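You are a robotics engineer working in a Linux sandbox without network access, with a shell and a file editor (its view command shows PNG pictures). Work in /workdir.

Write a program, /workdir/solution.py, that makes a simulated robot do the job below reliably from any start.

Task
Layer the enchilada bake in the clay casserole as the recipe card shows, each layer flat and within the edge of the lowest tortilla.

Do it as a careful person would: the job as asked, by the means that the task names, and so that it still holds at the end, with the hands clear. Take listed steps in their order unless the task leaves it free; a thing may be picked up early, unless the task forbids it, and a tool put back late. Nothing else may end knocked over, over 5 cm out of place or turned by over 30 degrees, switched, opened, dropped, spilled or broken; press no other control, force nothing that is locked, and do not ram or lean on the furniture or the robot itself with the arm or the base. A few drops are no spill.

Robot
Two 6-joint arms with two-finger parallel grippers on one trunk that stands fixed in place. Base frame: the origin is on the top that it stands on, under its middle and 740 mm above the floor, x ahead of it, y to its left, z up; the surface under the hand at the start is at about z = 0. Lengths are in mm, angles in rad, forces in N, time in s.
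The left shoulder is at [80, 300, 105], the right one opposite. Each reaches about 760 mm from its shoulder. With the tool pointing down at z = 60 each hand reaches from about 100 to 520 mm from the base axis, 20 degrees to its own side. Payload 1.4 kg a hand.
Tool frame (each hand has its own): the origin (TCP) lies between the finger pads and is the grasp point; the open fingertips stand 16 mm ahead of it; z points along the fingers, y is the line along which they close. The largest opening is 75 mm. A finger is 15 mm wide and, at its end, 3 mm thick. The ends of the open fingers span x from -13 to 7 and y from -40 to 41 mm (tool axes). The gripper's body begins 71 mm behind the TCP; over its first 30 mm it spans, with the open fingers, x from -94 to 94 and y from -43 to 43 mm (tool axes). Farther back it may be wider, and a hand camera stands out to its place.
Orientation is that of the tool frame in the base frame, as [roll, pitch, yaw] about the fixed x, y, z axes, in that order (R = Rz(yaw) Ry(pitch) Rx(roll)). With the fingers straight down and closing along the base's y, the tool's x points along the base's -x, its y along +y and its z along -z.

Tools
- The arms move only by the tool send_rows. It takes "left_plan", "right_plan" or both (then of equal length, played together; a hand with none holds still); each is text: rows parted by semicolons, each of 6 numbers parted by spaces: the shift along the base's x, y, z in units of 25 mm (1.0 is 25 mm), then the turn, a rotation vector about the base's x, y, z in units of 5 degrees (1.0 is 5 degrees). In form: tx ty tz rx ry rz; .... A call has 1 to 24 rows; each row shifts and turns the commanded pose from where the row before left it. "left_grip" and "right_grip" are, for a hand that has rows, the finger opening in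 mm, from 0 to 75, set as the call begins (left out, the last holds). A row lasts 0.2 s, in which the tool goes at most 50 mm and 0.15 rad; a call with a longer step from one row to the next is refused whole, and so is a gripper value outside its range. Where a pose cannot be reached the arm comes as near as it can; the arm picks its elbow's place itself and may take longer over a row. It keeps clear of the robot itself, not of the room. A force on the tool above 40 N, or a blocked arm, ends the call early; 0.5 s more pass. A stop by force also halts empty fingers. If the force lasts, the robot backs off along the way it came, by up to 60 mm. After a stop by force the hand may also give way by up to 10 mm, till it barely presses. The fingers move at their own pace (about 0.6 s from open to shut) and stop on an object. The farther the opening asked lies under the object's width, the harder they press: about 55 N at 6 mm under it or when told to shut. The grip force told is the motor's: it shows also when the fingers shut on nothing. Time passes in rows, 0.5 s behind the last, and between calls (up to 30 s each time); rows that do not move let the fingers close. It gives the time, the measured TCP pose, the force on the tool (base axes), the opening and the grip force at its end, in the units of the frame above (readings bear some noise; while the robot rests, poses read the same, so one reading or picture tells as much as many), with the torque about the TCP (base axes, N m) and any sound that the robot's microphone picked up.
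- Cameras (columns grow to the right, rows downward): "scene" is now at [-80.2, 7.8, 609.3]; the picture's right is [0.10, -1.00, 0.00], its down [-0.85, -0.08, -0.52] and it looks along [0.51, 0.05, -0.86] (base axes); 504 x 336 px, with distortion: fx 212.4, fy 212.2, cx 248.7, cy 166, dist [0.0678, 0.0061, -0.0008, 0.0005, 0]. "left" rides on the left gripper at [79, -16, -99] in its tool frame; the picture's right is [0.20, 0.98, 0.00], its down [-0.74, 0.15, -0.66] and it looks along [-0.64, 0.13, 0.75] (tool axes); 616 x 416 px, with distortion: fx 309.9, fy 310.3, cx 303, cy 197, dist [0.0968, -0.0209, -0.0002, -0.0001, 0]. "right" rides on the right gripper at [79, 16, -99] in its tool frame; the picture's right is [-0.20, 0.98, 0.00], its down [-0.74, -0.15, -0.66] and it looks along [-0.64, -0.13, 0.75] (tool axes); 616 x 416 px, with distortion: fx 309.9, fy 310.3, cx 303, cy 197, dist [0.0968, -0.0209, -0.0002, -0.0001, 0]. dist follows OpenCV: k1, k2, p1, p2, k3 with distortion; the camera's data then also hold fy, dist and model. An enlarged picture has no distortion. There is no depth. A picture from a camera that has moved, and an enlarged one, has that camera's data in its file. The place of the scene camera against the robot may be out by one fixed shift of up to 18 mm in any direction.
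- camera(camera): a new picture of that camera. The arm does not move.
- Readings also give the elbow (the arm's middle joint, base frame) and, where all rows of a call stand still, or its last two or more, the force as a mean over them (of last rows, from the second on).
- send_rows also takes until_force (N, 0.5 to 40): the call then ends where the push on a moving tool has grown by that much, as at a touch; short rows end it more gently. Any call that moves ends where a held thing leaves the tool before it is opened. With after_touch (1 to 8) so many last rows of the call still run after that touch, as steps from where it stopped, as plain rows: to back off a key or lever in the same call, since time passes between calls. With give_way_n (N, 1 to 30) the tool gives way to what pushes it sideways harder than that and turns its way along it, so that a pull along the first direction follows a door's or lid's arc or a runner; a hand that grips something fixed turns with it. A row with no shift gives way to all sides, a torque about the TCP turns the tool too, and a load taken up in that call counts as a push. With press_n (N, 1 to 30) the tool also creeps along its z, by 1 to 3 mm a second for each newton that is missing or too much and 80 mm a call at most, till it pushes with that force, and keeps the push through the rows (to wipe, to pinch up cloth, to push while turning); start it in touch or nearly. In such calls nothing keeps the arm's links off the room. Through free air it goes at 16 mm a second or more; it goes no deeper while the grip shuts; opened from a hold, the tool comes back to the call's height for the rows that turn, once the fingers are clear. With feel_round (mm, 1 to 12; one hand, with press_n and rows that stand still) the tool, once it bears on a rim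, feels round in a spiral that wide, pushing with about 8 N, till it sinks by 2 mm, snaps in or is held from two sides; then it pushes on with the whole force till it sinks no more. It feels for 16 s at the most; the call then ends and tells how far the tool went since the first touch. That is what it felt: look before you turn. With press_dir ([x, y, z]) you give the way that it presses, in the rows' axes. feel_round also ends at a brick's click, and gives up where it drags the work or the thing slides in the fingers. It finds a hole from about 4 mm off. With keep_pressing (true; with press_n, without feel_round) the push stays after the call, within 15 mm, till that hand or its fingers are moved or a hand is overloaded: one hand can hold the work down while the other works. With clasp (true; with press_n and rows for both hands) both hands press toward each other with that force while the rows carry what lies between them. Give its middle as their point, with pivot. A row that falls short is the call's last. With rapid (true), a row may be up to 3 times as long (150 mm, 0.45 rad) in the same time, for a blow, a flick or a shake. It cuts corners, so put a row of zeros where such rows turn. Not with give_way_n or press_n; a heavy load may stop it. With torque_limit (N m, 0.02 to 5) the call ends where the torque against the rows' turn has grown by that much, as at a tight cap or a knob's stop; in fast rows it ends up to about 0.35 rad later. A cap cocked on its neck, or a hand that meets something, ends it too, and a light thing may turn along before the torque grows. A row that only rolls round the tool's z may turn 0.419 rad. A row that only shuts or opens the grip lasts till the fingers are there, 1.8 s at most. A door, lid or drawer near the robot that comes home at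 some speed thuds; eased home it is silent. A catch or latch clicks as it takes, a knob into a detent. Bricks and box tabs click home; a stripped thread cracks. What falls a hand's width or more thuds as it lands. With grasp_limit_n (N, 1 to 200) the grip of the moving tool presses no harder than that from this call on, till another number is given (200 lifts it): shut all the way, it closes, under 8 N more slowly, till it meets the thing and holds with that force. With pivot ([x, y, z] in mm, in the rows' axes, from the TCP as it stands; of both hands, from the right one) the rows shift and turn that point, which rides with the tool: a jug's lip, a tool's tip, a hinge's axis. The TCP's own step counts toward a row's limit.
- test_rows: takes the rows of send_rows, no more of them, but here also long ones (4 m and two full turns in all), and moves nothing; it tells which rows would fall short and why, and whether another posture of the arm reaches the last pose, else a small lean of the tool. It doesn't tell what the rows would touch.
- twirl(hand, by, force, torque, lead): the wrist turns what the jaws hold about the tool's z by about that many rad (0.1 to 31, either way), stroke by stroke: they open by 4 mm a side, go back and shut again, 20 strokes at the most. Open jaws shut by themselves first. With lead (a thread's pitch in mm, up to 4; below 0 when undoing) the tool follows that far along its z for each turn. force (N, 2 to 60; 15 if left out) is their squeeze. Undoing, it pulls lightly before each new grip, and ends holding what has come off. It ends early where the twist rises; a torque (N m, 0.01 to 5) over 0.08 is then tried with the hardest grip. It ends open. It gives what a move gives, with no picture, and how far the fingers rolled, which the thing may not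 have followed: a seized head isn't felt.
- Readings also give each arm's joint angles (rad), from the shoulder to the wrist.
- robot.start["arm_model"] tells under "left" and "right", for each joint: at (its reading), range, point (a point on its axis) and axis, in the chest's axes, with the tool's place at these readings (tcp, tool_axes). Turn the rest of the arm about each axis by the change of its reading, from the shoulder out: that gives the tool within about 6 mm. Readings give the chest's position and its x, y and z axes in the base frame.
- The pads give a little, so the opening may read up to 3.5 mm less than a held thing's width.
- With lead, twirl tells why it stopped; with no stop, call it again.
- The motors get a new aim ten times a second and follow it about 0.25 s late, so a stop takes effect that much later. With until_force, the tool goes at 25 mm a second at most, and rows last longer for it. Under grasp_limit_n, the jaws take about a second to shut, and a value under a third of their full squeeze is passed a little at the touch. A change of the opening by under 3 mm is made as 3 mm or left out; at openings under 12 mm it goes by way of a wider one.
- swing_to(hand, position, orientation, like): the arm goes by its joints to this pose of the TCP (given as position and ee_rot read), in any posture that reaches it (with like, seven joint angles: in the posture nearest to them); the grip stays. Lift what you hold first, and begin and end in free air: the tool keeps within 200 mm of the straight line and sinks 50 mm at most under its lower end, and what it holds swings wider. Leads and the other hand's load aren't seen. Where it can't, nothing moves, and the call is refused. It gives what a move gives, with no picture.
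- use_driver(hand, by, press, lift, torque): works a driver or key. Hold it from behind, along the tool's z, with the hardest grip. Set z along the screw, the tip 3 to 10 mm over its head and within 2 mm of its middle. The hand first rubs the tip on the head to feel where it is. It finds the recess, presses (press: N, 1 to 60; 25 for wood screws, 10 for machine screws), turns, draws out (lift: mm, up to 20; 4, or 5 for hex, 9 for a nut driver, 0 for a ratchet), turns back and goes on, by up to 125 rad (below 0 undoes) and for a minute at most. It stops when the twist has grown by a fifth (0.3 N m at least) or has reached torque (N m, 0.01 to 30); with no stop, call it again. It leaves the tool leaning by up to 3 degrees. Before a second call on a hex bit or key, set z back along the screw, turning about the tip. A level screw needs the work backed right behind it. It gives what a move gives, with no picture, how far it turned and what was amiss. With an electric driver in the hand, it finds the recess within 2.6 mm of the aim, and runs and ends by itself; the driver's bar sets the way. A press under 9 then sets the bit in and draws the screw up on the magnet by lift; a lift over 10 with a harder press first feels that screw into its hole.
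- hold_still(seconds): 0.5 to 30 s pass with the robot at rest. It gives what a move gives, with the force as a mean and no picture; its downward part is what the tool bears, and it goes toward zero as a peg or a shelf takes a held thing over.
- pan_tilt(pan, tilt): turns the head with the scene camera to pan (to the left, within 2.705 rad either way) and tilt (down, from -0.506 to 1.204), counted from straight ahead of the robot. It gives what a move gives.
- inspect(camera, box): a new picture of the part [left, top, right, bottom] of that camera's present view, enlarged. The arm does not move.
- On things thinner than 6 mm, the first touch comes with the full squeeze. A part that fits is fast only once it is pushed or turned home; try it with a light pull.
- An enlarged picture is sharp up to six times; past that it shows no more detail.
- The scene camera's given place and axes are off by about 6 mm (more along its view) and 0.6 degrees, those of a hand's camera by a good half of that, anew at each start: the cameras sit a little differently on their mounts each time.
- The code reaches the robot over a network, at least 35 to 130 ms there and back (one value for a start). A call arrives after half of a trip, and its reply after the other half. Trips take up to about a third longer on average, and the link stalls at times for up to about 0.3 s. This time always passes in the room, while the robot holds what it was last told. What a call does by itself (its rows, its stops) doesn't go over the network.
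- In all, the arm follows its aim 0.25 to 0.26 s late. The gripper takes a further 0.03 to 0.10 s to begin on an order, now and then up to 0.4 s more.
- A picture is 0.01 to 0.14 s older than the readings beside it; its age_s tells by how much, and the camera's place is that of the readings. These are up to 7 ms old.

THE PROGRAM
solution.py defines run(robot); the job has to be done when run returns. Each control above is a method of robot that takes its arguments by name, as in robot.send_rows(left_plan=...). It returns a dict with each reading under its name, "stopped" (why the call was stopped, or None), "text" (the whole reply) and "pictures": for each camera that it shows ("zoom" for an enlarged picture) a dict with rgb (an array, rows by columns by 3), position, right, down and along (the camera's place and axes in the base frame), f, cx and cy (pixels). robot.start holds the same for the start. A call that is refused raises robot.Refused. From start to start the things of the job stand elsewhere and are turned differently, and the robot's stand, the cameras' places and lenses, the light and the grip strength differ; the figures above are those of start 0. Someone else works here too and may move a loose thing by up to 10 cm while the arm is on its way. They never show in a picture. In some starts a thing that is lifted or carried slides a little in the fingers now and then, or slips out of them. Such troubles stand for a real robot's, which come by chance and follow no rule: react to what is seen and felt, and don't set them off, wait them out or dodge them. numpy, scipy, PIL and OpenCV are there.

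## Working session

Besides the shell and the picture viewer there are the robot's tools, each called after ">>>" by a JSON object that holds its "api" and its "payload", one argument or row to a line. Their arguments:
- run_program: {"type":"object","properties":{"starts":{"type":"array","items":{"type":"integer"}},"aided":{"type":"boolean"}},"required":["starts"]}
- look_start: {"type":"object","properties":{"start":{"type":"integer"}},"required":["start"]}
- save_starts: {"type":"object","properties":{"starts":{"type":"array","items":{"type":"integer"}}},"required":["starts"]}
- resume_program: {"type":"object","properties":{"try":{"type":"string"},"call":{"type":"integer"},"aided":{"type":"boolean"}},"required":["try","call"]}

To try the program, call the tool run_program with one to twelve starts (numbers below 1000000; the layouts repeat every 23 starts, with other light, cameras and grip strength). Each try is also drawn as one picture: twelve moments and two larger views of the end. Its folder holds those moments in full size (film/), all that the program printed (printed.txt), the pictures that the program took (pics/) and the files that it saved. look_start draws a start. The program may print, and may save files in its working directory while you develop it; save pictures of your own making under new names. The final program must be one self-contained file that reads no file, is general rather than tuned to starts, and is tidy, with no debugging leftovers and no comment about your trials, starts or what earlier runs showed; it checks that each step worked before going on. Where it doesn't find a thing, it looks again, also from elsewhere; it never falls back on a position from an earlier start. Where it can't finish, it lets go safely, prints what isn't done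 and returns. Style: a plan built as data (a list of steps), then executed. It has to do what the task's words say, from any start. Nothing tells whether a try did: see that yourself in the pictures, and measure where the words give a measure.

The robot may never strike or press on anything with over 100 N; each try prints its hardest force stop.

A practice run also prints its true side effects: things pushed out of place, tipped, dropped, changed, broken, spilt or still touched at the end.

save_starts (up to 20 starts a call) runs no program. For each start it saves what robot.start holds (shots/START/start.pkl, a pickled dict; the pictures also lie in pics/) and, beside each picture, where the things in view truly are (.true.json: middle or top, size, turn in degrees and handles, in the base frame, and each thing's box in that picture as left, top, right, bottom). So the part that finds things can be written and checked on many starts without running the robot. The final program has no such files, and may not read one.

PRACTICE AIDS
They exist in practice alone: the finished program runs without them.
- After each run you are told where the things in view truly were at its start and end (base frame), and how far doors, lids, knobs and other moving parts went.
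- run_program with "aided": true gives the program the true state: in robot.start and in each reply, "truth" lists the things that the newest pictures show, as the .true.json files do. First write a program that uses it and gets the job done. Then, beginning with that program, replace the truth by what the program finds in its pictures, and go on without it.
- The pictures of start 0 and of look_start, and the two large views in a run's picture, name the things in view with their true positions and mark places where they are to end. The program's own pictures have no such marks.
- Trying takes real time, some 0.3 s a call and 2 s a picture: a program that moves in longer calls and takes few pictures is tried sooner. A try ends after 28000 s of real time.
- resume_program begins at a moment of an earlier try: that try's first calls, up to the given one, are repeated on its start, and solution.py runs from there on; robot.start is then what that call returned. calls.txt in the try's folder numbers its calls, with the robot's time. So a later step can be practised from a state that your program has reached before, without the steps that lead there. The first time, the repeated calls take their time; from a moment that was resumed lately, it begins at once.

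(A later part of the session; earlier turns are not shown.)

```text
truly, at the start (base frame, mm): sauced tortilla middle [292.0, 360.0, 19.0], its own corners [[347.0, 319.0, 18.0], [333.0, 415.0, 19.0], [236.0, 402.0, 19.0], [250.0, 305.0, 19.0]], 100% lying open; sauced tortilla middle [269.0, 525.0, 19.0], its own corners [[337.0, 517.0, 19.0], [276.0, 592.0, 19.0], [200.0, 532.0, 19.0], [261.0, 455.0, 19.0]], 100% lying open; sauced tortilla middle [427.0, 463.0, 19.0], its own corners [[490.0, 493.0, 19.0], [398.0, 525.0, 19.0], [365.0, 434.0, 19.0], [456.0, 400.0, 19.0]], 100% lying open; cheese slice middle [237.0, -86.0, 19.0], its own corners [[275.0, -127.0, 19.0], [278.0, -48.0, 19.0], [199.0, -44.0, 19.0], [196.0, -124.0, 19.0]], 100% lying open; cheese slice middle [226.0, -350.0, 19.0], its own corners [[283.0, -349.0, 19.0], [225.0, -294.0, 19.0], [171.0, -350.0, 19.0], [226.0, -406.0, 19.0]], 100% lying open; mushroom slice middle [402.0, -103.0, 13.0], turned -39.0 degrees; mushroom slice middle [420.0, 67.0, 5.0], turned -170.0 degrees; mushroom slice middle [429.0, -192.0, 13.0], turned 125.0 degrees; onion slice middle [544.0, -323.0, 13.0], turned -137.0 degrees; onion slice middle [612.0, -166.0, 5.0], turned -122.0 degrees; jalapeno ring middle [416.0, -402.0, 5.0], turned -12.0 degrees; jalapeno ring middle [546.0, -383.0, 5.0], turned -127.0 degrees; clay casserole middle [276.0, 140.0, 22.0], turned -91.0 degrees; filling board middle [471.0, -219.0, 4.0], turned -90.0 degrees; square slatted rack middle [354.0, 453.0, 9.0], turned -82.0 degrees; long slatted rack middle [232.0, -218.0, 9.0], turned -92.0 degrees
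truly, at the end (base frame, mm): sauced tortilla middle [271.0, 131.0, 32.0], its own corners [[260.0, 63.0, 31.0], [337.0, 122.0, 25.0], [281.0, 198.0, 32.0], [205.0, 141.0, 23.0]], 100% lying open; sauced tortilla middle [274.0, 138.0, 8.0], its own corners [[321.0, 88.0, 8.0], [323.0, 185.0, 8.0], [227.0, 188.0, 12.0], [223.0, 90.0, 8.0]], 100% lying open; sauced tortilla middle [270.0, 135.0, 19.0], its own corners [[336.0, 112.0, 16.0], [292.0, 198.0, 14.0], [207.0, 157.0, 18.0], [247.0, 70.0, 16.0]], 100% lying open; cheese slice middle [271.0, 140.0, 24.0], its own corners [[249.0, 89.0, 24.0], [322.0, 117.0, 24.0], [295.0, 191.0, 20.0], [220.0, 163.0, 23.0]], 100% lying open; cheese slice middle [271.0, 138.0, 38.0], its own corners [[248.0, 86.0, 39.0], [322.0, 116.0, 36.0], [294.0, 188.0, 36.0], [220.0, 161.0, 36.0]], 100% lying open; onion slice middle [254.0, 166.0, 30.0], turned -116.0 degrees; jalapeno ring middle [255.0, 169.0, 45.0], turned 153.0 degrees; jalapeno ring middle [258.0, 110.0, 45.0], turned 57.0 degrees; jalapeno ring middle [308.0, 143.0, 45.0], turned -62.0 degrees; clay casserole middle [276.0, 140.0, 22.0], turned -91.0 degrees; square slatted rack middle [355.0, 453.0, 9.0], turned -82.0 degrees; long slatted rack middle [232.0, -218.0, 9.0], turned -93.0 degrees; filling board middle [471.0, -219.0, 4.0], turned -90.0 degrees
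layer 3, mushroom slice 3 of 3: the left camera can't get a view
The bake is layered.

start 7: the program ran to its end; ended at 531 s after 337 calls; force stops 0; side effects: none; picture: runs/017_start7/film.png
truly, at the start (base frame, mm): sauced tortilla middle [287.0, 370.0, 19.0], its own corners [[333.0, 320.0, 18.0], [337.0, 417.0, 19.0], [240.0, 421.0, 19.0], [236.0, 323.0, 19.0]], 100% lying open; sauced tortilla middle [294.0, 536.0, 19.0], its own corners [[360.0, 517.0, 19.0], [313.0, 602.0, 19.0], [227.0, 556.0, 19.0], [274.0, 469.0, 19.0]], 100% lying open; sauced tortilla middle [438.0, 447.0, 19.0], its own corners [[506.0, 465.0, 19.0], [421.0, 513.0, 19.0], [372.0, 430.0, 19.0], [456.0, 379.0, 19.0]], 100% lying open; cheese slice middle [277.0, -101.0, 19.0], its own corners [[308.0, -147.0, 19.0], [322.0, -69.0, 19.0], [245.0, -55.0, 19.0], [230.0, -133.0, 19.0]], 100% lying open; cheese slice middle [253.0, -231.0, 19.0], its own corners [[301.0, -260.0, 19.0], [282.0, -183.0, 19.0], [205.0, -202.0, 19.0], [224.0, -279.0, 19.0]], 100% lying open; cheese slice middle [230.0, -361.0, 19.0], its own corners [[286.0, -368.0, 19.0], [237.0, -306.0, 19.0], [175.0, -354.0, 19.0], [223.0, -417.0, 19.0]], 100% lying open; mushroom slice middle [409.0, -328.0, 13.0], turned 93.0 degrees; mushroom slice middle [473.0, -11.0, 5.0], turned -142.0 degrees; mushroom slice middle [486.0, -230.0, 13.0], turned -35.0 degrees; onion slice middle [467.0, 117.0, 5.0], turned -111.0 degrees; onion slice middle [554.0, -164.0, 13.0], turned 167.0 degrees; onion slice middle [695.0, -259.0, 5.0], turned 71.0 degrees; jalapeno ring middle [477.0, -389.0, 5.0], turned 115.0 degrees; jalapeno ring middle [635.0, -268.0, 5.0], turned 15.0 degrees; jalapeno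 ring middle [702.0, -115.0, 5.0], turned -49.0 degrees; clay casserole middle [279.0, 139.0, 22.0], turned 177.0 degrees
truly, at the end (base frame, mm): sauced tortilla middle [288.0, 370.0, 19.0], its own corners [[334.0, 320.0, 18.0], [338.0, 417.0, 19.0], [241.0, 422.0, 19.0], [237.0, 324.0, 19.0]], 100% lying open; sauced tortilla middle [271.0, 126.0, 9.0], its own corners [[312.0, 78.0, 8.0], [324.0, 169.0, 8.0], [227.0, 179.0, 11.0], [218.0, 81.0, 8.0]], 100% lying open; sauced tortilla middle [273.0, 130.0, 20.0], its own corners [[327.0, 87.0, 17.0], [315.0, 182.0, 16.0], [220.0, 172.0, 18.0], [229.0, 76.0, 19.0]], 100% lying open; cheese slice middle [284.0, 132.0, 24.0], its own corners [[252.0, 87.0, 26.0], [329.0, 101.0, 23.0], [316.0, 178.0, 21.0], [237.0, 165.0, 24.0]], 100% lying open; cheese slice middle [230.0, -361.0, 19.0], its own corners [[286.0, -368.0, 19.0], [237.0, -306.0, 19.0], [175.0, -353.0, 19.0], [223.0, -417.0, 19.0]], 100% lying open; onion slice middle [308.0, 133.0, 31.0], turned -119.0 degrees; onion slice middle [262.0, 107.0, 31.0], turned -116.0 degrees; onion slice middle [721.0, -250.0, 5.0], turned 23.0 degrees; jalapeno ring middle [477.0, -389.0, 5.0], turned 115.0 degrees; jalapeno ring middle [635.0, -268.0, 5.0], turned 15.0 degrees; jalapeno ring middle [702.0, -115.0, 5.0], turned -49.0 degrees; clay casserole middle [279.0, 139.0, 22.0], turned 177.0 degrees; square slatted rack middle [366.0, 450.0, 9.0], turned -93.0 degrees; filling board middle [471.0, -219.0, 4.0], turned -90.0 degrees; recipe card middle [648.0, 149.0, 133.0], turned -90.0 degrees
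layer 3, mushroom slice 3 of 3: the mushroom slice has been moved
layer 6, onion slice 3 of 3: the fingers missed the onion slice
layer 6, onion slice 3 of 3: there is no room to take the onion slice
layer 6, onion slice 3 of 3: there is no room to take the onion slice
layer 6, onion slice 3 of 3: there is no room to take the onion slice
layer 6, onion slice 3 of 3: the left camera can't get a view
layer 6, onion slice 3 of 3: there is no room to take the onion slice
Not done: layer 6, onion slice 3 of 3; check layer 6; layer 7, tortilla 1 of 1; check layer 7; layer 8, cheese slice 1 of 1; check layer 8; layer 9, jalapeno ring 1 of 3; layer 9, jalapeno ring 2 of 3; layer 9, jalapeno ring 3 of 3; check layer 9; take the hands away

start 8: the program ran to its end; ended at 923 s after 547 calls; force stops 0; side effects: none; picture: runs/017_start8/film.png
truly, at the start (base frame, mm): sauced tortilla middle [271.0, 275.0, 19.0], its own corners [[316.0, 224.0, 18.0], [323.0, 321.0, 19.0], [225.0, 328.0, 19.0], [219.0, 230.0, 19.0]], 100% lying open; sauced tortilla middle [282.0, 441.0, 19.0], its own corners [[348.0, 420.0, 19.0], [303.0, 506.0, 19.0], [216.0, 462.0, 19.0], [261.0, 375.0, 19.0]], 100% lying open; sauced tortilla middle [424.0, 348.0, 19.0], its own corners [[492.0, 364.0, 19.0], [409.0, 414.0, 19.0], [358.0, 333.0, 19.0], [440.0, 280.0, 19.0]], 100% lying open; cheese slice middle [278.0, -163.0, 19.0], its own corners [[314.0, -205.0, 19.0], [320.0, -127.0, 19.0], [241.0, -121.0, 19.0], [235.0, -200.0, 19.0]], 100% lying open; cheese slice middle [268.0, -295.0, 19.0], its own corners [[319.0, -318.0, 19.0], [292.0, -245.0, 19.0], [217.0, -271.0, 19.0], [244.0, -346.0, 19.0]], 100% lying open; cheese slice middle [259.0, -426.0, 19.0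], its own corners [[316.0, -427.0, 19.0], [260.0, -371.0, 19.0], [204.0, -425.0, 19.0], [258.0, -483.0, 19.0]], 100% lying open; mushroom slice middle [416.0, -196.0, 12.0], turned 31.0 degrees; mushroom slice middle [421.0, -133.0, 5.0], turned 75.0 degrees; mushroom slice middle [579.0, -499.0, 5.0], turned 47.0 degrees; onion slice middle [635.0, -268.0, 5.0], turned -114.0 degrees; onion slice middle [417.0, -419.0, 13.0], turned 112.0 degrees; onion slice middle [564.0, -304.0, 11.0], turned -142.0 degrees; jalapeno ring middle [494.0, -301.0, 13.0], turned -13.0 degrees; jalapeno ring middle [453.0, -500.0, 5.0], turned -6.0 degrees; clay casserole middle [343.0, 31.0, 22.0], turned -91.0 degrees; square slatted rack middle [350.0, 353.0, 9.0], turned -94.0 degrees
truly, at the end (base frame, mm): sauced tortilla middle [336.0, 15.0, 29.0], its own corners [[353.0, -41.0, 8.0], [401.0, 35.0, 36.0], [315.0, 79.0, 35.0], [273.0, -7.0, 19.0]], 99% lying open; sauced tortilla middle [345.0, 28.0, 19.0], its own corners [[380.0, -29.0, 9.0], [403.0, 62.0, 16.0], [309.0, 87.0, 21.0], [286.0, -8.0, 15.0]], 100% lying open; sauced tortilla middle [350.0, 36.0, 8.0], its own corners [[413.0, 4.0, 8.0], [382.0, 97.0, 8.0], [290.0, 68.0, 11.0], [318.0, -26.0, 8.0]], 100% lying open; cheese slice middle [347.0, 31.0, 38.0], its own corners [[312.0, -12.0, 42.0], [390.0, -3.0, 37.0], [382.0, 75.0, 35.0], [303.0, 67.0, 36.0]], 100% lying open; cheese slice middle [353.0, 30.0, 23.0], its own corners [[382.0, 78.0, 20.0], [305.0, 58.0, 24.0], [324.0, -18.0, 24.0], [401.0, 0.0, 22.0]], 100% lying open; onion slice middle [337.0, 68.0, 31.0], turned -107.0 degrees; jalapeno ring middle [379.0, 26.0, 45.0], turned 179.0 degrees; jalapeno ring middle [326.0, 5.0, 45.0], turned 40.0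 degrees; jalapeno ring middle [335.0, 64.0, 45.0], turned 137.0 degrees; clay casserole middle [343.0, 31.0, 22.0], turned -91.0 degrees; long slatted rack middle [269.0, -295.0, 9.0], turned -94.0 degrees; square slatted rack middle [352.0, 353.0, 9.0], turned -94.0 degrees; filling board middle [471.0, -319.0, 4.0], turned -90.0 degrees
layer 3, mushroom slice 2 of 3: the mushroom slice has slipped from the fingers
The bake is layered.

start 9: the program ran to its end; ended at 839 s after 517 calls; force stops 0; side effects: none; picture: runs/017_start9/film.png
truly, at the start (base frame, mm): sauced tortilla middle [276.0, 382.0, 19.0], its own corners [[326.0, 334.0, 18.0], [324.0, 431.0, 19.0], [226.0, 430.0, 19.0], [228.0, 332.0, 19.0]], 100% lying open; sauced tortilla middle [273.0, 548.0, 19.0], its own corners [[339.0, 533.0, 19.0], [288.0, 614.0, 19.0], [205.0, 563.0, 19.0], [257.0, 480.0, 19.0]], 100% lying open; sauced tortilla middle [422.0, 468.0, 19.0], its own corners [[489.0, 490.0, 19.0], [401.0, 533.0, 19.0], [358.0, 447.0, 19.0], [444.0, 401.0, 19.0]], 100% lying open; cheese slice middle [293.0, -78.0, 19.0], its own corners [[333.0, -117.0, 19.0], [331.0, -38.0, 19.0], [252.0, -39.0, 19.0], [254.0, -119.0, 19.0]], 100% lying open; cheese slice middle [295.0, -210.0, 19.0], its own corners [[348.0, -229.0, 19.0], [314.0, -158.0, 19.0], [242.0, -191.0, 19.0], [276.0, -264.0, 19.0]], 100% lying open; cheese slice middle [298.0, -342.0, 19.0], its own corners [[354.0, -338.0, 19.0], [294.0, -287.0, 19.0], [243.0, -346.0, 19.0], [302.0, -399.0, 19.0]], 100% lying open; mushroom slice middle [694.0, -117.0, 5.0], turned 120.0 degrees; mushroom slice middle [491.0, -308.0, 13.0], turned 123.0 degrees; mushroom slice middle [526.0, -138.0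, 13.0], turned 141.0 degrees; onion slice middle [481.0, -400.0, 5.0], turned -124.0 degrees; onion slice middle [468.0, 43.0, 5.0], turned 27.0 degrees; onion slice middle [629.0, -289.0, 5.0], turned 53.0 degrees; jalapeno ring middle [422.0, -425.0, 5.0], turned -76.0 degrees; jalapeno ring middle [446.0, -42.0, 5.0], turned 36.0 degrees; jalapeno ring middle [530.0, -208.0, 13.0], turned 36.0 degrees; clay casserole middle [310.0, 129.0, 22.0], turned -92.0 degrees
truly, at the end (base frame, mm): sauced tortilla middle [304.0, 111.0, 32.0], its own corners [[299.0, 44.0, 28.0], [372.0, 106.0, 34.0], [309.0, 180.0, 33.0], [238.0, 117.0, 22.0]], 100% lying open; sauced tortilla middle [308.0, 122.0, 8.0], its own corners [[353.0, 71.0, 8.0], [359.0, 167.0, 8.0], [263.0, 174.0, 13.0], [255.0, 77.0, 8.0]], 100% lying open; sauced tortilla middle [310.0, 126.0, 19.0], its own corners [[378.0, 110.0, 20.0], [324.0, 191.0, 11.0], [245.0, 142.0, 12.0], [293.0, 58.0, 18.0]], 100% lying open; cheese slice middle [297.0, 132.0, 23.0], its own corners [[346.0, 158.0, 22.0], [271.0, 181.0, 23.0], [248.0, 107.0, 17.0], [323.0, 82.0, 24.0]], 100% lying open; cheese slice middle [306.0, 123.0, 37.0], its own corners [[320.0, 178.0, 34.0], [253.0, 137.0, 34.0], [293.0, 70.0, 39.0], [361.0, 109.0, 38.0]], 100% lying open; jalapeno ring middle [289.0, 148.0, 45.0], turned 63.0 degrees; jalapeno ring middle [292.0, 93.0, 45.0], turned 61.0 degrees; jalapeno ring middle [340.0, 122.0, 45.0], turned 80.0 degrees; clay casserole middle [310.0, 129.0, 22.0], turned -92.0 degrees; square slatted rack middle [350.0, 467.0, 9.0], turned -89.0 degrees; long slatted rack middle [296.0, -210.0, 9.0], turned -89.0 degrees; filling board middle [471.0, -219.0, 4.0], turned -90.0 degrees
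layer 3, mushroom slice 2 of 3: stopped in row 4 (right hand): the held thing left the tool; the commanded pose is now the measured one
The bake is layered.

start 11: the program ran to its end; ended at 1006 s after 542 calls; force stops 0; side effects: none; picture: runs/017_start11/film.png
truly, at the start (base frame, mm): sauced tortilla middle [284.0, 378.0, 19.0], its own corners [[342.0, 341.0, 18.0], [321.0, 436.0, 19.0], [226.0, 416.0, 19.0], [247.0, 320.0, 19.0]], 100% lying open; sauced tortilla middle [248.0, 540.0, 19.0], its own corners [[317.0, 539.0, 19.0], [250.0, 609.0, 19.0], [179.0, 542.0, 19.0], [246.0, 471.0, 19.0]], 100% lying open; sauced tortilla middle [411.0, 491.0, 19.0], its own corners [[471.0, 526.0, 19.0], [377.0, 551.0, 19.0], [351.0, 458.0, 19.0], [445.0, 431.0, 19.0]], 100% lying open; cheese slice middle [238.0, -241.0, 19.0], its own corners [[293.0, -250.0, 19.0], [247.0, -186.0, 19.0], [183.0, -231.0, 19.0], [229.0, -296.0, 19.0]], 100% lying open; cheese slice middle [265.0, -370.0, 19.0], its own corners [[320.0, -355.0, 19.0], [251.0, -316.0, 19.0], [211.0, -384.0, 19.0], [279.0, -425.0, 19.0]], 100% lying open; mushroom slice middle [419.0, -55.0, 5.0], turned 179.0 degrees; mushroom slice middle [496.0, 27.0, 5.0], turned 101.0 degrees; onion slice middle [439.0, -298.0, 13.0], turned 144.0 degrees; onion slice middle [572.0, -278.0, 9.0], turned -149.0 degrees; onion slice middle [472.0, -400.0, 5.0], turned -111.0 degrees; jalapeno ring middle [486.0, 201.0, 5.0], turned 80.0 degrees; jalapeno ring middle [398.0, -160.0, 13.0], turned -125.0 degrees; jalapeno ring middle [546.0, -372.0, 5.0], turned 144.0 degrees; clay casserole middle [316.0, 133.0, 22.0], turned -85.0 degrees; filling board middle [471.0, -219.0, 4.0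], turned -90.0 degrees; long slatted rack middle [238.0, -240.0, 9.0], turned -78.0 degrees
truly, at the end (base frame, mm): sauced tortilla middle [332.0, 84.0, 36.0], its own corners [[291.0, 59.0, 20.0], [384.0, 82.0, 8.0], [340.0, 142.0, 36.0], [284.0, 64.0, 46.0]], 58% lying open; sauced tortilla middle [309.0, 129.0, 18.0], its own corners [[305.0, 61.0, 11.0], [376.0, 126.0, 21.0], [311.0, 196.0, 16.0], [241.0, 132.0, 9.0]], 100% lying open; cheese slice middle [238.0, -241.0, 19.0], its own corners [[293.0, -250.0, 19.0], [247.0, -186.0, 19.0], [182.0, -232.0, 19.0], [229.0, -297.0, 19.0]], 100% lying open; cheese slice middle [320.0, 128.0, 23.0], its own corners [[341.0, 180.0, 18.0], [269.0, 148.0, 24.0], [300.0, 77.0, 24.0], [373.0, 107.0, 21.0]], 100% lying open; onion slice middle [296.0, 103.0, 31.0], turned -120.0 degrees; onion slice middle [351.0, 135.0, 31.0], turned -98.0 degrees; onion slice middle [297.0, 159.0, 31.0], turned -35.0 degrees; jalapeno ring middle [486.0, 201.0, 5.0], turned 80.0 degrees; jalapeno ring middle [398.0, -160.0, 13.0], turned -125.0 degrees; jalapeno ring middle [546.0, -372.0, 5.0], turned 144.0 degrees; clay casserole middle [316.0, 133.0, 22.0], turned -85.0 degrees; square slatted rack middle [349.0, 482.0, 9.0], turned -76.0 degrees; filling board middle [471.0, -219.0, 4.0], turned -90.0 degrees; recipe card middle [635.0, 128.0, 133.0], turned -90.0 degrees
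layer 7, tortilla 1 of 1: the tortilla has slipped from the fingers
layer 7, tortilla 1 of 1: no tortilla is to be seen

start 14: the program ran to its end; ended at 809 s after 483 calls; force stops 0; side effects: none; picture: runs/017_start14/film.png
truly, at the start (base frame, mm): sauced tortilla middle [255.0, 273.0, 19.0], its own corners [[313.0, 236.0, 18.0], [291.0, 331.0, 19.0], [196.0, 310.0, 19.0], [218.0, 214.0, 19.0]], 100% lying open; sauced tortilla middle [218.0, 435.0, 19.0], its own corners [[286.0, 433.0, 19.0], [219.0, 503.0, 19.0], [148.0, 436.0, 19.0], [216.0, 365.0, 19.0]], 100% lying open; sauced tortilla middle [380.0, 387.0, 19.0], its own corners [[441.0, 422.0, 19.0], [346.0, 446.0, 19.0], [321.0, 353.0, 19.0], [415.0, 326.0, 19.0]], 100% lying open; cheese slice middle [265.0, -181.0, 19.0], its own corners [[299.0, -225.0, 19.0], [309.0, -146.0, 19.0], [230.0, -136.0, 19.0], [221.0, -215.0, 19.0]], 100% lying open; cheese slice middle [249.0, -312.0, 19.0], its own corners [[298.0, -338.0, 19.0], [275.0, -263.0, 19.0], [199.0, -285.0, 19.0], [223.0, -362.0, 19.0]], 100% lying open; cheese slice middle [233.0, -443.0, 19.0], its own corners [[290.0, -447.0, 19.0], [237.0, -388.0, 19.0], [178.0, -439.0, 19.0], [230.0, -499.0, 19.0]], 100% lying open; mushroom slice middle [461.0, -73.0, 5.0], turned -21.0 degrees; mushroom slice middle [427.0, -499.0, 5.0], turned 76.0 degrees; mushroom slice middle [543.0, -261.0, 13.0], turned -20.0 degrees; onion slice middle [620.0, -205.0, 5.0], turned -156.0 degrees; onion slice middle [617.0, -372.0, 5.0], turned -24.0 degrees; onion slice middle [520.0, -485.0, 5.0], turned -62.0 degrees; jalapeno ring middle [447.0, -159.0, 5.0], turned -131.0 degrees; jalapeno ring middle [389.0, -145.0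, 5.0], turned 121.0 degrees; jalapeno ring middle [507.0, -378.0, 13.0], turned -180.0 degrees; clay casserole middle [321.0, 26.0, 22.0], turned -90.0 degrees
truly, at the end (base frame, mm): sauced tortilla middle [309.0, 16.0, 31.0], its own corners [[324.0, 82.0, 35.0], [248.0, 30.0, 17.0], [293.0, -45.0, 13.0], [376.0, 1.0, 32.0]], 100% lying open; sauced tortilla middle [321.0, 31.0, 18.0], its own corners [[286.0, 90.0, 21.0], [262.0, -3.0, 19.0], [355.0, -27.0, 12.0], [379.0, 65.0, 9.0]], 100% lying open; sauced tortilla middle [316.0, 26.0, 8.0], its own corners [[376.0, -10.0, 8.0], [351.0, 84.0, 8.0], [259.0, 60.0, 12.0], [280.0, -34.0, 8.0]], 100% lying open; cheese slice middle [320.0, 30.0, 38.0], its own corners [[289.0, -16.0, 40.0], [366.0, -1.0, 37.0], [351.0, 76.0, 33.0], [273.0, 61.0, 37.0]], 100% lying open; jalapeno ring middle [350.0, 22.0, 45.0], turned -93.0 degrees; jalapeno ring middle [295.0, 2.0, 45.0], turned 139.0 degrees; jalapeno ring middle [305.0, 57.0, 45.0], turned -108.0 degrees; clay casserole middle [321.0, 26.0, 22.0], turned -90.0 degrees; square slatted rack middle [308.0, 370.0, 9.0], turned -77.0 degrees; long slatted rack middle [250.0, -312.0, 9.0], turned -97.0 degrees; filling board middle [471.0, -319.0, 4.0], turned -90.0 degrees
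layer 3, mushroom slice 3 of 3: the mushroom slice has been moved
The bake is layered.

start 15: the program ran to its end; ended at 805 s after 497 calls; force stops 0; side effects: none; picture: runs/017_start15/film.png
truly, at the start (base frame, mm): sauced tortilla middle [291.0, 350.0, 19.0], its own corners [[344.0, 307.0, 18.0], [333.0, 404.0, 19.0], [236.0, 393.0, 19.0], [248.0, 296.0, 19.0]], 100% lying open; sauced tortilla middle [271.0, 515.0, 19.0], its own corners [[339.0, 506.0, 19.0], [280.0, 582.0, 19.0], [203.0, 524.0, 19.0], [262.0, 446.0, 19.0]], 100% lying open; sauced tortilla middle [428.0, 449.0, 19.0], its own corners [[492.0, 478.0, 19.0], [401.0, 512.0, 19.0], [366.0, 422.0, 19.0], [456.0, 385.0, 19.0]], 100% lying open; cheese slice middle [273.0, -87.0, 19.0], its own corners [[310.0, -129.0, 19.0], [315.0, -50.0, 19.0], [236.0, -45.0, 19.0], [231.0, -125.0, 19.0]], 100% lying open; cheese slice middle [266.0, -219.0, 19.0], its own corners [[317.0, -242.0, 19.0], [289.0, -169.0, 19.0], [215.0, -196.0, 19.0], [243.0, -271.0, 19.0]], 100% lying open; cheese slice middle [259.0, -351.0, 19.0], its own corners [[315.0, -351.0, 19.0], [259.0, -296.0, 19.0], [203.0, -351.0, 19.0], [258.0, -408.0, 19.0]], 100% lying open; mushroom slice middle [478.0, 160.0, 5.0], turned -42.0 degrees; mushroom slice middle [474.0, -118.0, 10.0], turned -20.0 degrees; mushroom slice middle [678.0, -298.0, 5.0], turned 70.0 degrees; onion slice middle [439.0, -330.0, 13.0], turned 7.0 degrees; onion slice middle [633.0, -234.0, 5.0], turned 89.0 degrees; onion slice middle [450.0, -384.0, 9.0], turned 123.0 degrees; jalapeno ring middle [437.0, -212.0, 13.0], turned 97.0 degrees; jalapeno ring middle [541.0, -277.0, 13.0], turned 12.0 degrees; clay casserole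 middle [325.0, 127.0, 22.0], turned -93.0 degrees; filling board middle [471.0, -247.0, 4.0], turned -89.0 degrees
truly, at the end (base frame, mm): sauced tortilla middle [332.0, 118.0, 36.0], its own corners [[346.0, 56.0, 19.0], [399.0, 134.0, 36.0], [315.0, 184.0, 37.0], [268.0, 100.0, 29.0]], 100% lying open; sauced tortilla middle [310.0, 125.0, 10.0], its own corners [[268.0, 118.0, 8.0], [354.0, 161.0, 8.0], [319.0, 171.0, 9.0], [262.0, 92.0, 14.0]], 58% lying open; sauced tortilla middle [327.0, 118.0, 21.0], its own corners [[387.0, 105.0, 10.0], [346.0, 182.0, 17.0], [264.0, 136.0, 14.0], [309.0, 52.0, 15.0]], 100% lying open; cheese slice middle [325.0, 132.0, 26.0], its own corners [[377.0, 150.0, 26.0], [307.0, 184.0, 24.0], [272.0, 114.0, 22.0], [343.0, 79.0, 29.0]], 100% lying open; cheese slice middle [331.0, 123.0, 42.0], its own corners [[320.0, 69.0, 44.0], [385.0, 112.0, 41.0], [343.0, 177.0, 39.0], [276.0, 135.0, 38.0]], 100% lying open; jalapeno ring middle [305.0, 102.0, 49.0], turned 141.0 degrees; jalapeno ring middle [312.0, 161.0, 46.0], turned 74.0 degrees; jalapeno ring middle [358.0, 125.0, 50.0], turned 69.0 degrees; clay casserole middle [325.0, 127.0, 22.0], turned -93.0 degrees; square slatted rack middle [356.0, 441.0, 9.0], turned -84.0 degrees; long slatted rack middle [267.0, -220.0, 9.0], turned -94.0 degrees; filling board middle [471.0, -248.0, 4.0], turned -89.0 degrees
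The bake is layered.

start 17: the program ran to its end; ended at 933 s after 563 calls; force stops 0; side effects: none; picture: runs/017_start17/film.png
truly, at the start (base frame, mm): sauced tortilla middle [262.0, 373.0, 19.0], its own corners [[316.0, 331.0, 18.0], [305.0, 427.0, 19.0], [208.0, 416.0, 19.0], [220.0, 319.0, 19.0]], 100% lying open; sauced tortilla middle [243.0, 538.0, 19.0], its own corners [[311.0, 529.0, 19.0], [252.0, 606.0, 19.0], [174.0, 547.0, 19.0], [234.0, 469.0, 19.0]], 100% lying open; sauced tortilla middle [400.0, 473.0, 19.0], its own corners [[464.0, 501.0, 19.0], [372.0, 535.0, 19.0], [337.0, 446.0, 19.0], [428.0, 409.0, 19.0]], 100% lying open; cheese slice middle [241.0, -110.0, 19.0], its own corners [[281.0, -148.0, 19.0], [280.0, -69.0, 19.0], [200.0, -71.0, 19.0], [202.0, -151.0, 19.0]], 100% lying open; cheese slice middle [244.0, -242.0, 19.0], its own corners [[297.0, -260.0, 19.0], [263.0, -190.0, 19.0], [191.0, -223.0, 19.0], [225.0, -295.0, 19.0]], 100% lying open; cheese slice middle [248.0, -374.0, 19.0], its own corners [[304.0, -369.0, 19.0], [243.0, -319.0, 19.0], [192.0, -378.0, 19.0], [252.0, -430.0, 19.0]], 100% lying open; mushroom slice middle [413.0, -97.0, 13.0], turned -73.0 degrees; mushroom slice middle [480.0, 51.0, 5.0], turned -179.0 degrees; mushroom slice middle [616.0, -194.0, 5.0], turned -161.0 degrees; onion slice middle [445.0, -316.0, 13.0], turned -109.0 degrees; onion slice middle [536.0, -207.0, 13.0], turned -42.0 degrees; onion slice middle [399.0, -297.0, 13.0], turned 80.0 degrees; jalapeno ring middle [497.0, -90.0, 10.0], turned -64.0 degrees; jalapeno ring middle [678.0, -330.0, 5.0], turned 63.0 degrees; jalapeno ring middle [523.0, -393.0, 5.0], turned 110.0 degrees; clay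 casserole middle [261.0, 132.0, 22.0], turned -98.0 degrees
truly, at the end (base frame, mm): sauced tortilla middle [261.0, 126.0, 32.0], its own corners [[253.0, 191.0, 25.0], [195.0, 119.0, 27.0], [267.0, 60.0, 21.0], [330.0, 133.0, 33.0]], 100% lying open; sauced tortilla middle [261.0, 132.0, 8.0], its own corners [[302.0, 77.0, 8.0], [316.0, 173.0, 8.0], [220.0, 187.0, 12.0], [205.0, 91.0, 8.0]], 100% lying open; sauced tortilla middle [261.0, 131.0, 19.0], its own corners [[327.0, 109.0, 17.0], [281.0, 193.0, 11.0], [199.0, 152.0, 12.0], [239.0, 64.0, 20.0]], 100% lying open; cheese slice middle [270.0, 126.0, 37.0], its own corners [[232.0, 86.0, 40.0], [310.0, 89.0, 33.0], [309.0, 167.0, 35.0], [229.0, 165.0, 39.0]], 100% lying open; cheese slice middle [258.0, 130.0, 24.0], its own corners [[234.0, 79.0, 25.0], [308.0, 107.0, 24.0], [282.0, 180.0, 22.0], [207.0, 155.0, 22.0]], 100% lying open; jalapeno ring middle [242.0, 160.0, 45.0], turned -80.0 degrees; jalapeno ring middle [293.0, 133.0, 45.0], turned 129.0 degrees; jalapeno ring middle [245.0, 101.0, 45.0], turned 180.0 degrees; clay casserole middle [261.0, 132.0, 22.0], turned -98.0 degrees; square slatted rack middle [328.0, 465.0, 9.0], turned -84.0 degrees; long slatted rack middle [244.0, -242.0, 9.0], turned -89.0 degrees; filling board middle [471.0, -219.0, 4.0], turned -90.0 degrees
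layer 3, mushroom slice 1 of 3: the fingers missed the mushroom slice
layer 3, mushroom slice 1 of 3: the fingers missed the mushroom slice
layer 3, mushroom slice 1 of 3: the fingers missed the mushroom slice
The bake is layered.

start 21: the program ran to its end; ended at 664 s after 396 calls; force stops 0; side effects: none; picture: runs/017_start21/film.png
truly, at the start (base frame, mm): sauced tortilla middle [228.0, 367.0, 19.0], its own corners [[272.0, 314.0, 18.0], [281.0, 411.0, 19.0], [184.0, 421.0, 19.0], [175.0, 323.0, 19.0]], 100% lying open; sauced tortilla middle [244.0, 532.0, 19.0], its own corners [[309.0, 510.0, 19.0], [267.0, 597.0, 19.0], [179.0, 556.0, 19.0], [221.0, 467.0, 19.0]], 100% lying open; sauced tortilla middle [383.0, 436.0, 19.0], its own corners [[452.0, 450.0, 19.0], [370.0, 502.0, 19.0], [317.0, 422.0, 19.0], [397.0, 367.0, 19.0]], 100% lying open; cheese slice middle [252.0, -102.0, 19.0], its own corners [[289.0, -143.0, 19.0], [293.0, -64.0, 19.0], [214.0, -61.0, 19.0], [210.0, -140.0, 19.0]], 100% lying open; cheese slice middle [246.0, -234.0, 19.0], its own corners [[297.0, -256.0, 19.0], [268.0, -183.0, 19.0], [194.0, -211.0, 19.0], [223.0, -286.0, 19.0]], 100% lying open; cheese slice middle [240.0, -366.0, 19.0], its own corners [[297.0, -365.0, 19.0], [239.0, -311.0, 19.0], [185.0, -366.0, 19.0], [240.0, -423.0, 19.0]], 100% lying open; mushroom slice middle [640.0, -195.0, 5.0], turned 178.0 degrees; mushroom slice middle [512.0, -325.0, 13.0], turned 76.0 degrees; mushroom slice middle [399.0, -347.0, 11.0], turned 21.0 degrees; onion slice middle [474.0, 43.0, 5.0], turned 121.0 degrees; onion slice middle [439.0, -39.0, 5.0], turned -127.0 degrees; jalapeno ring middle [651.0, -321.0, 5.0], turned -174.0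 degrees; jalapeno ring middle [617.0, -138.0, 5.0], turned -49.0 degrees; jalapeno ring middle [470.0, -205.0, 13.0], turned 152.0 degrees; clay casserole middle [295.0, 123.0, 22.0], turned -99.0 degrees; filling board middle [471.0, -219.0, 4.0], turned -90.0 degrees
truly, at the end (base frame, mm): sauced tortilla middle [229.0, 367.0, 19.0], its own corners [[272.0, 314.0, 18.0], [282.0, 411.0, 19.0], [185.0, 421.0, 19.0], [175.0, 324.0, 19.0]], 100% lying open; sauced tortilla middle [291.0, 120.0, 19.0], its own corners [[334.0, 69.0, 10.0], [343.0, 162.0, 14.0], [247.0, 173.0, 21.0], [238.0, 76.0, 16.0]], 100% lying open; sauced tortilla middle [290.0, 123.0, 8.0], its own corners [[357.0, 101.0, 8.0], [311.0, 187.0, 8.0], [226.0, 143.0, 12.0], [268.0, 56.0, 8.0]], 100% lying open; cheese slice middle [297.0, 121.0, 23.0], its own corners [[261.0, 78.0, 25.0], [339.0, 86.0, 20.0], [332.0, 164.0, 20.0], [253.0, 157.0, 24.0]], 100% lying open; cheese slice middle [240.0, -365.0, 19.0], its own corners [[296.0, -365.0, 19.0], [239.0, -310.0, 19.0], [184.0, -366.0, 19.0], [240.0, -422.0, 19.0]], 100% lying open; onion slice middle [528.0, -455.0, 5.0], turned 71.0 degrees; onion slice middle [275.0, 146.0, 31.0], turned 138.0 degrees; onion slice middle [275.0, 97.0, 31.0], turned -119.0 degrees; jalapeno ring middle [651.0, -321.0, 5.0], turned -174.0 degrees; jalapeno ring middle [617.0, -138.0, 5.0], turned -49.0 degrees; jalapeno ring middle [470.0, -205.0, 13.0], turned 152.0 degrees; clay casserole middle [295.0, 123.0, 22.0], turned -99.0 degrees; square slatted rack middle [310.0, 443.0, 9.0], turned -96.0 degrees; filling board middle [471.0, -219.0, 4.0], turned -90.0 degrees; long slatted rack middle [245.0, -233.0, 9.0], turned -92.0 degrees
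layer 6, onion slice 2 of 3: the fingers missed the onion slice
layer 6, onion slice 3 of 3: the onion slice has slipped from the fingers
layer 6, onion slice 3 of 3: there is no room to take the onion slice
layer 6, onion slice 3 of 3: there is no room to take the onion slice
layer 6, onion slice 3 of 3: there is no room to take the onion slice
layer 6, onion slice 3 of 3: the left camera can't get a view
layer 6, onion slice 3 of 3: there is no room to take the onion slice
Not done: layer 6, onion slice 3 of 3; check layer 6; layer 7, tortilla 1 of 1; check layer 7; layer 8, cheese slice 1 of 1; check layer 8; layer 9, jalapeno ring 1 of 3; layer 9, jalapeno ring 2 of 3; layer 9, jalapeno ring 3 of 3; check layer 9; take the hands away
```

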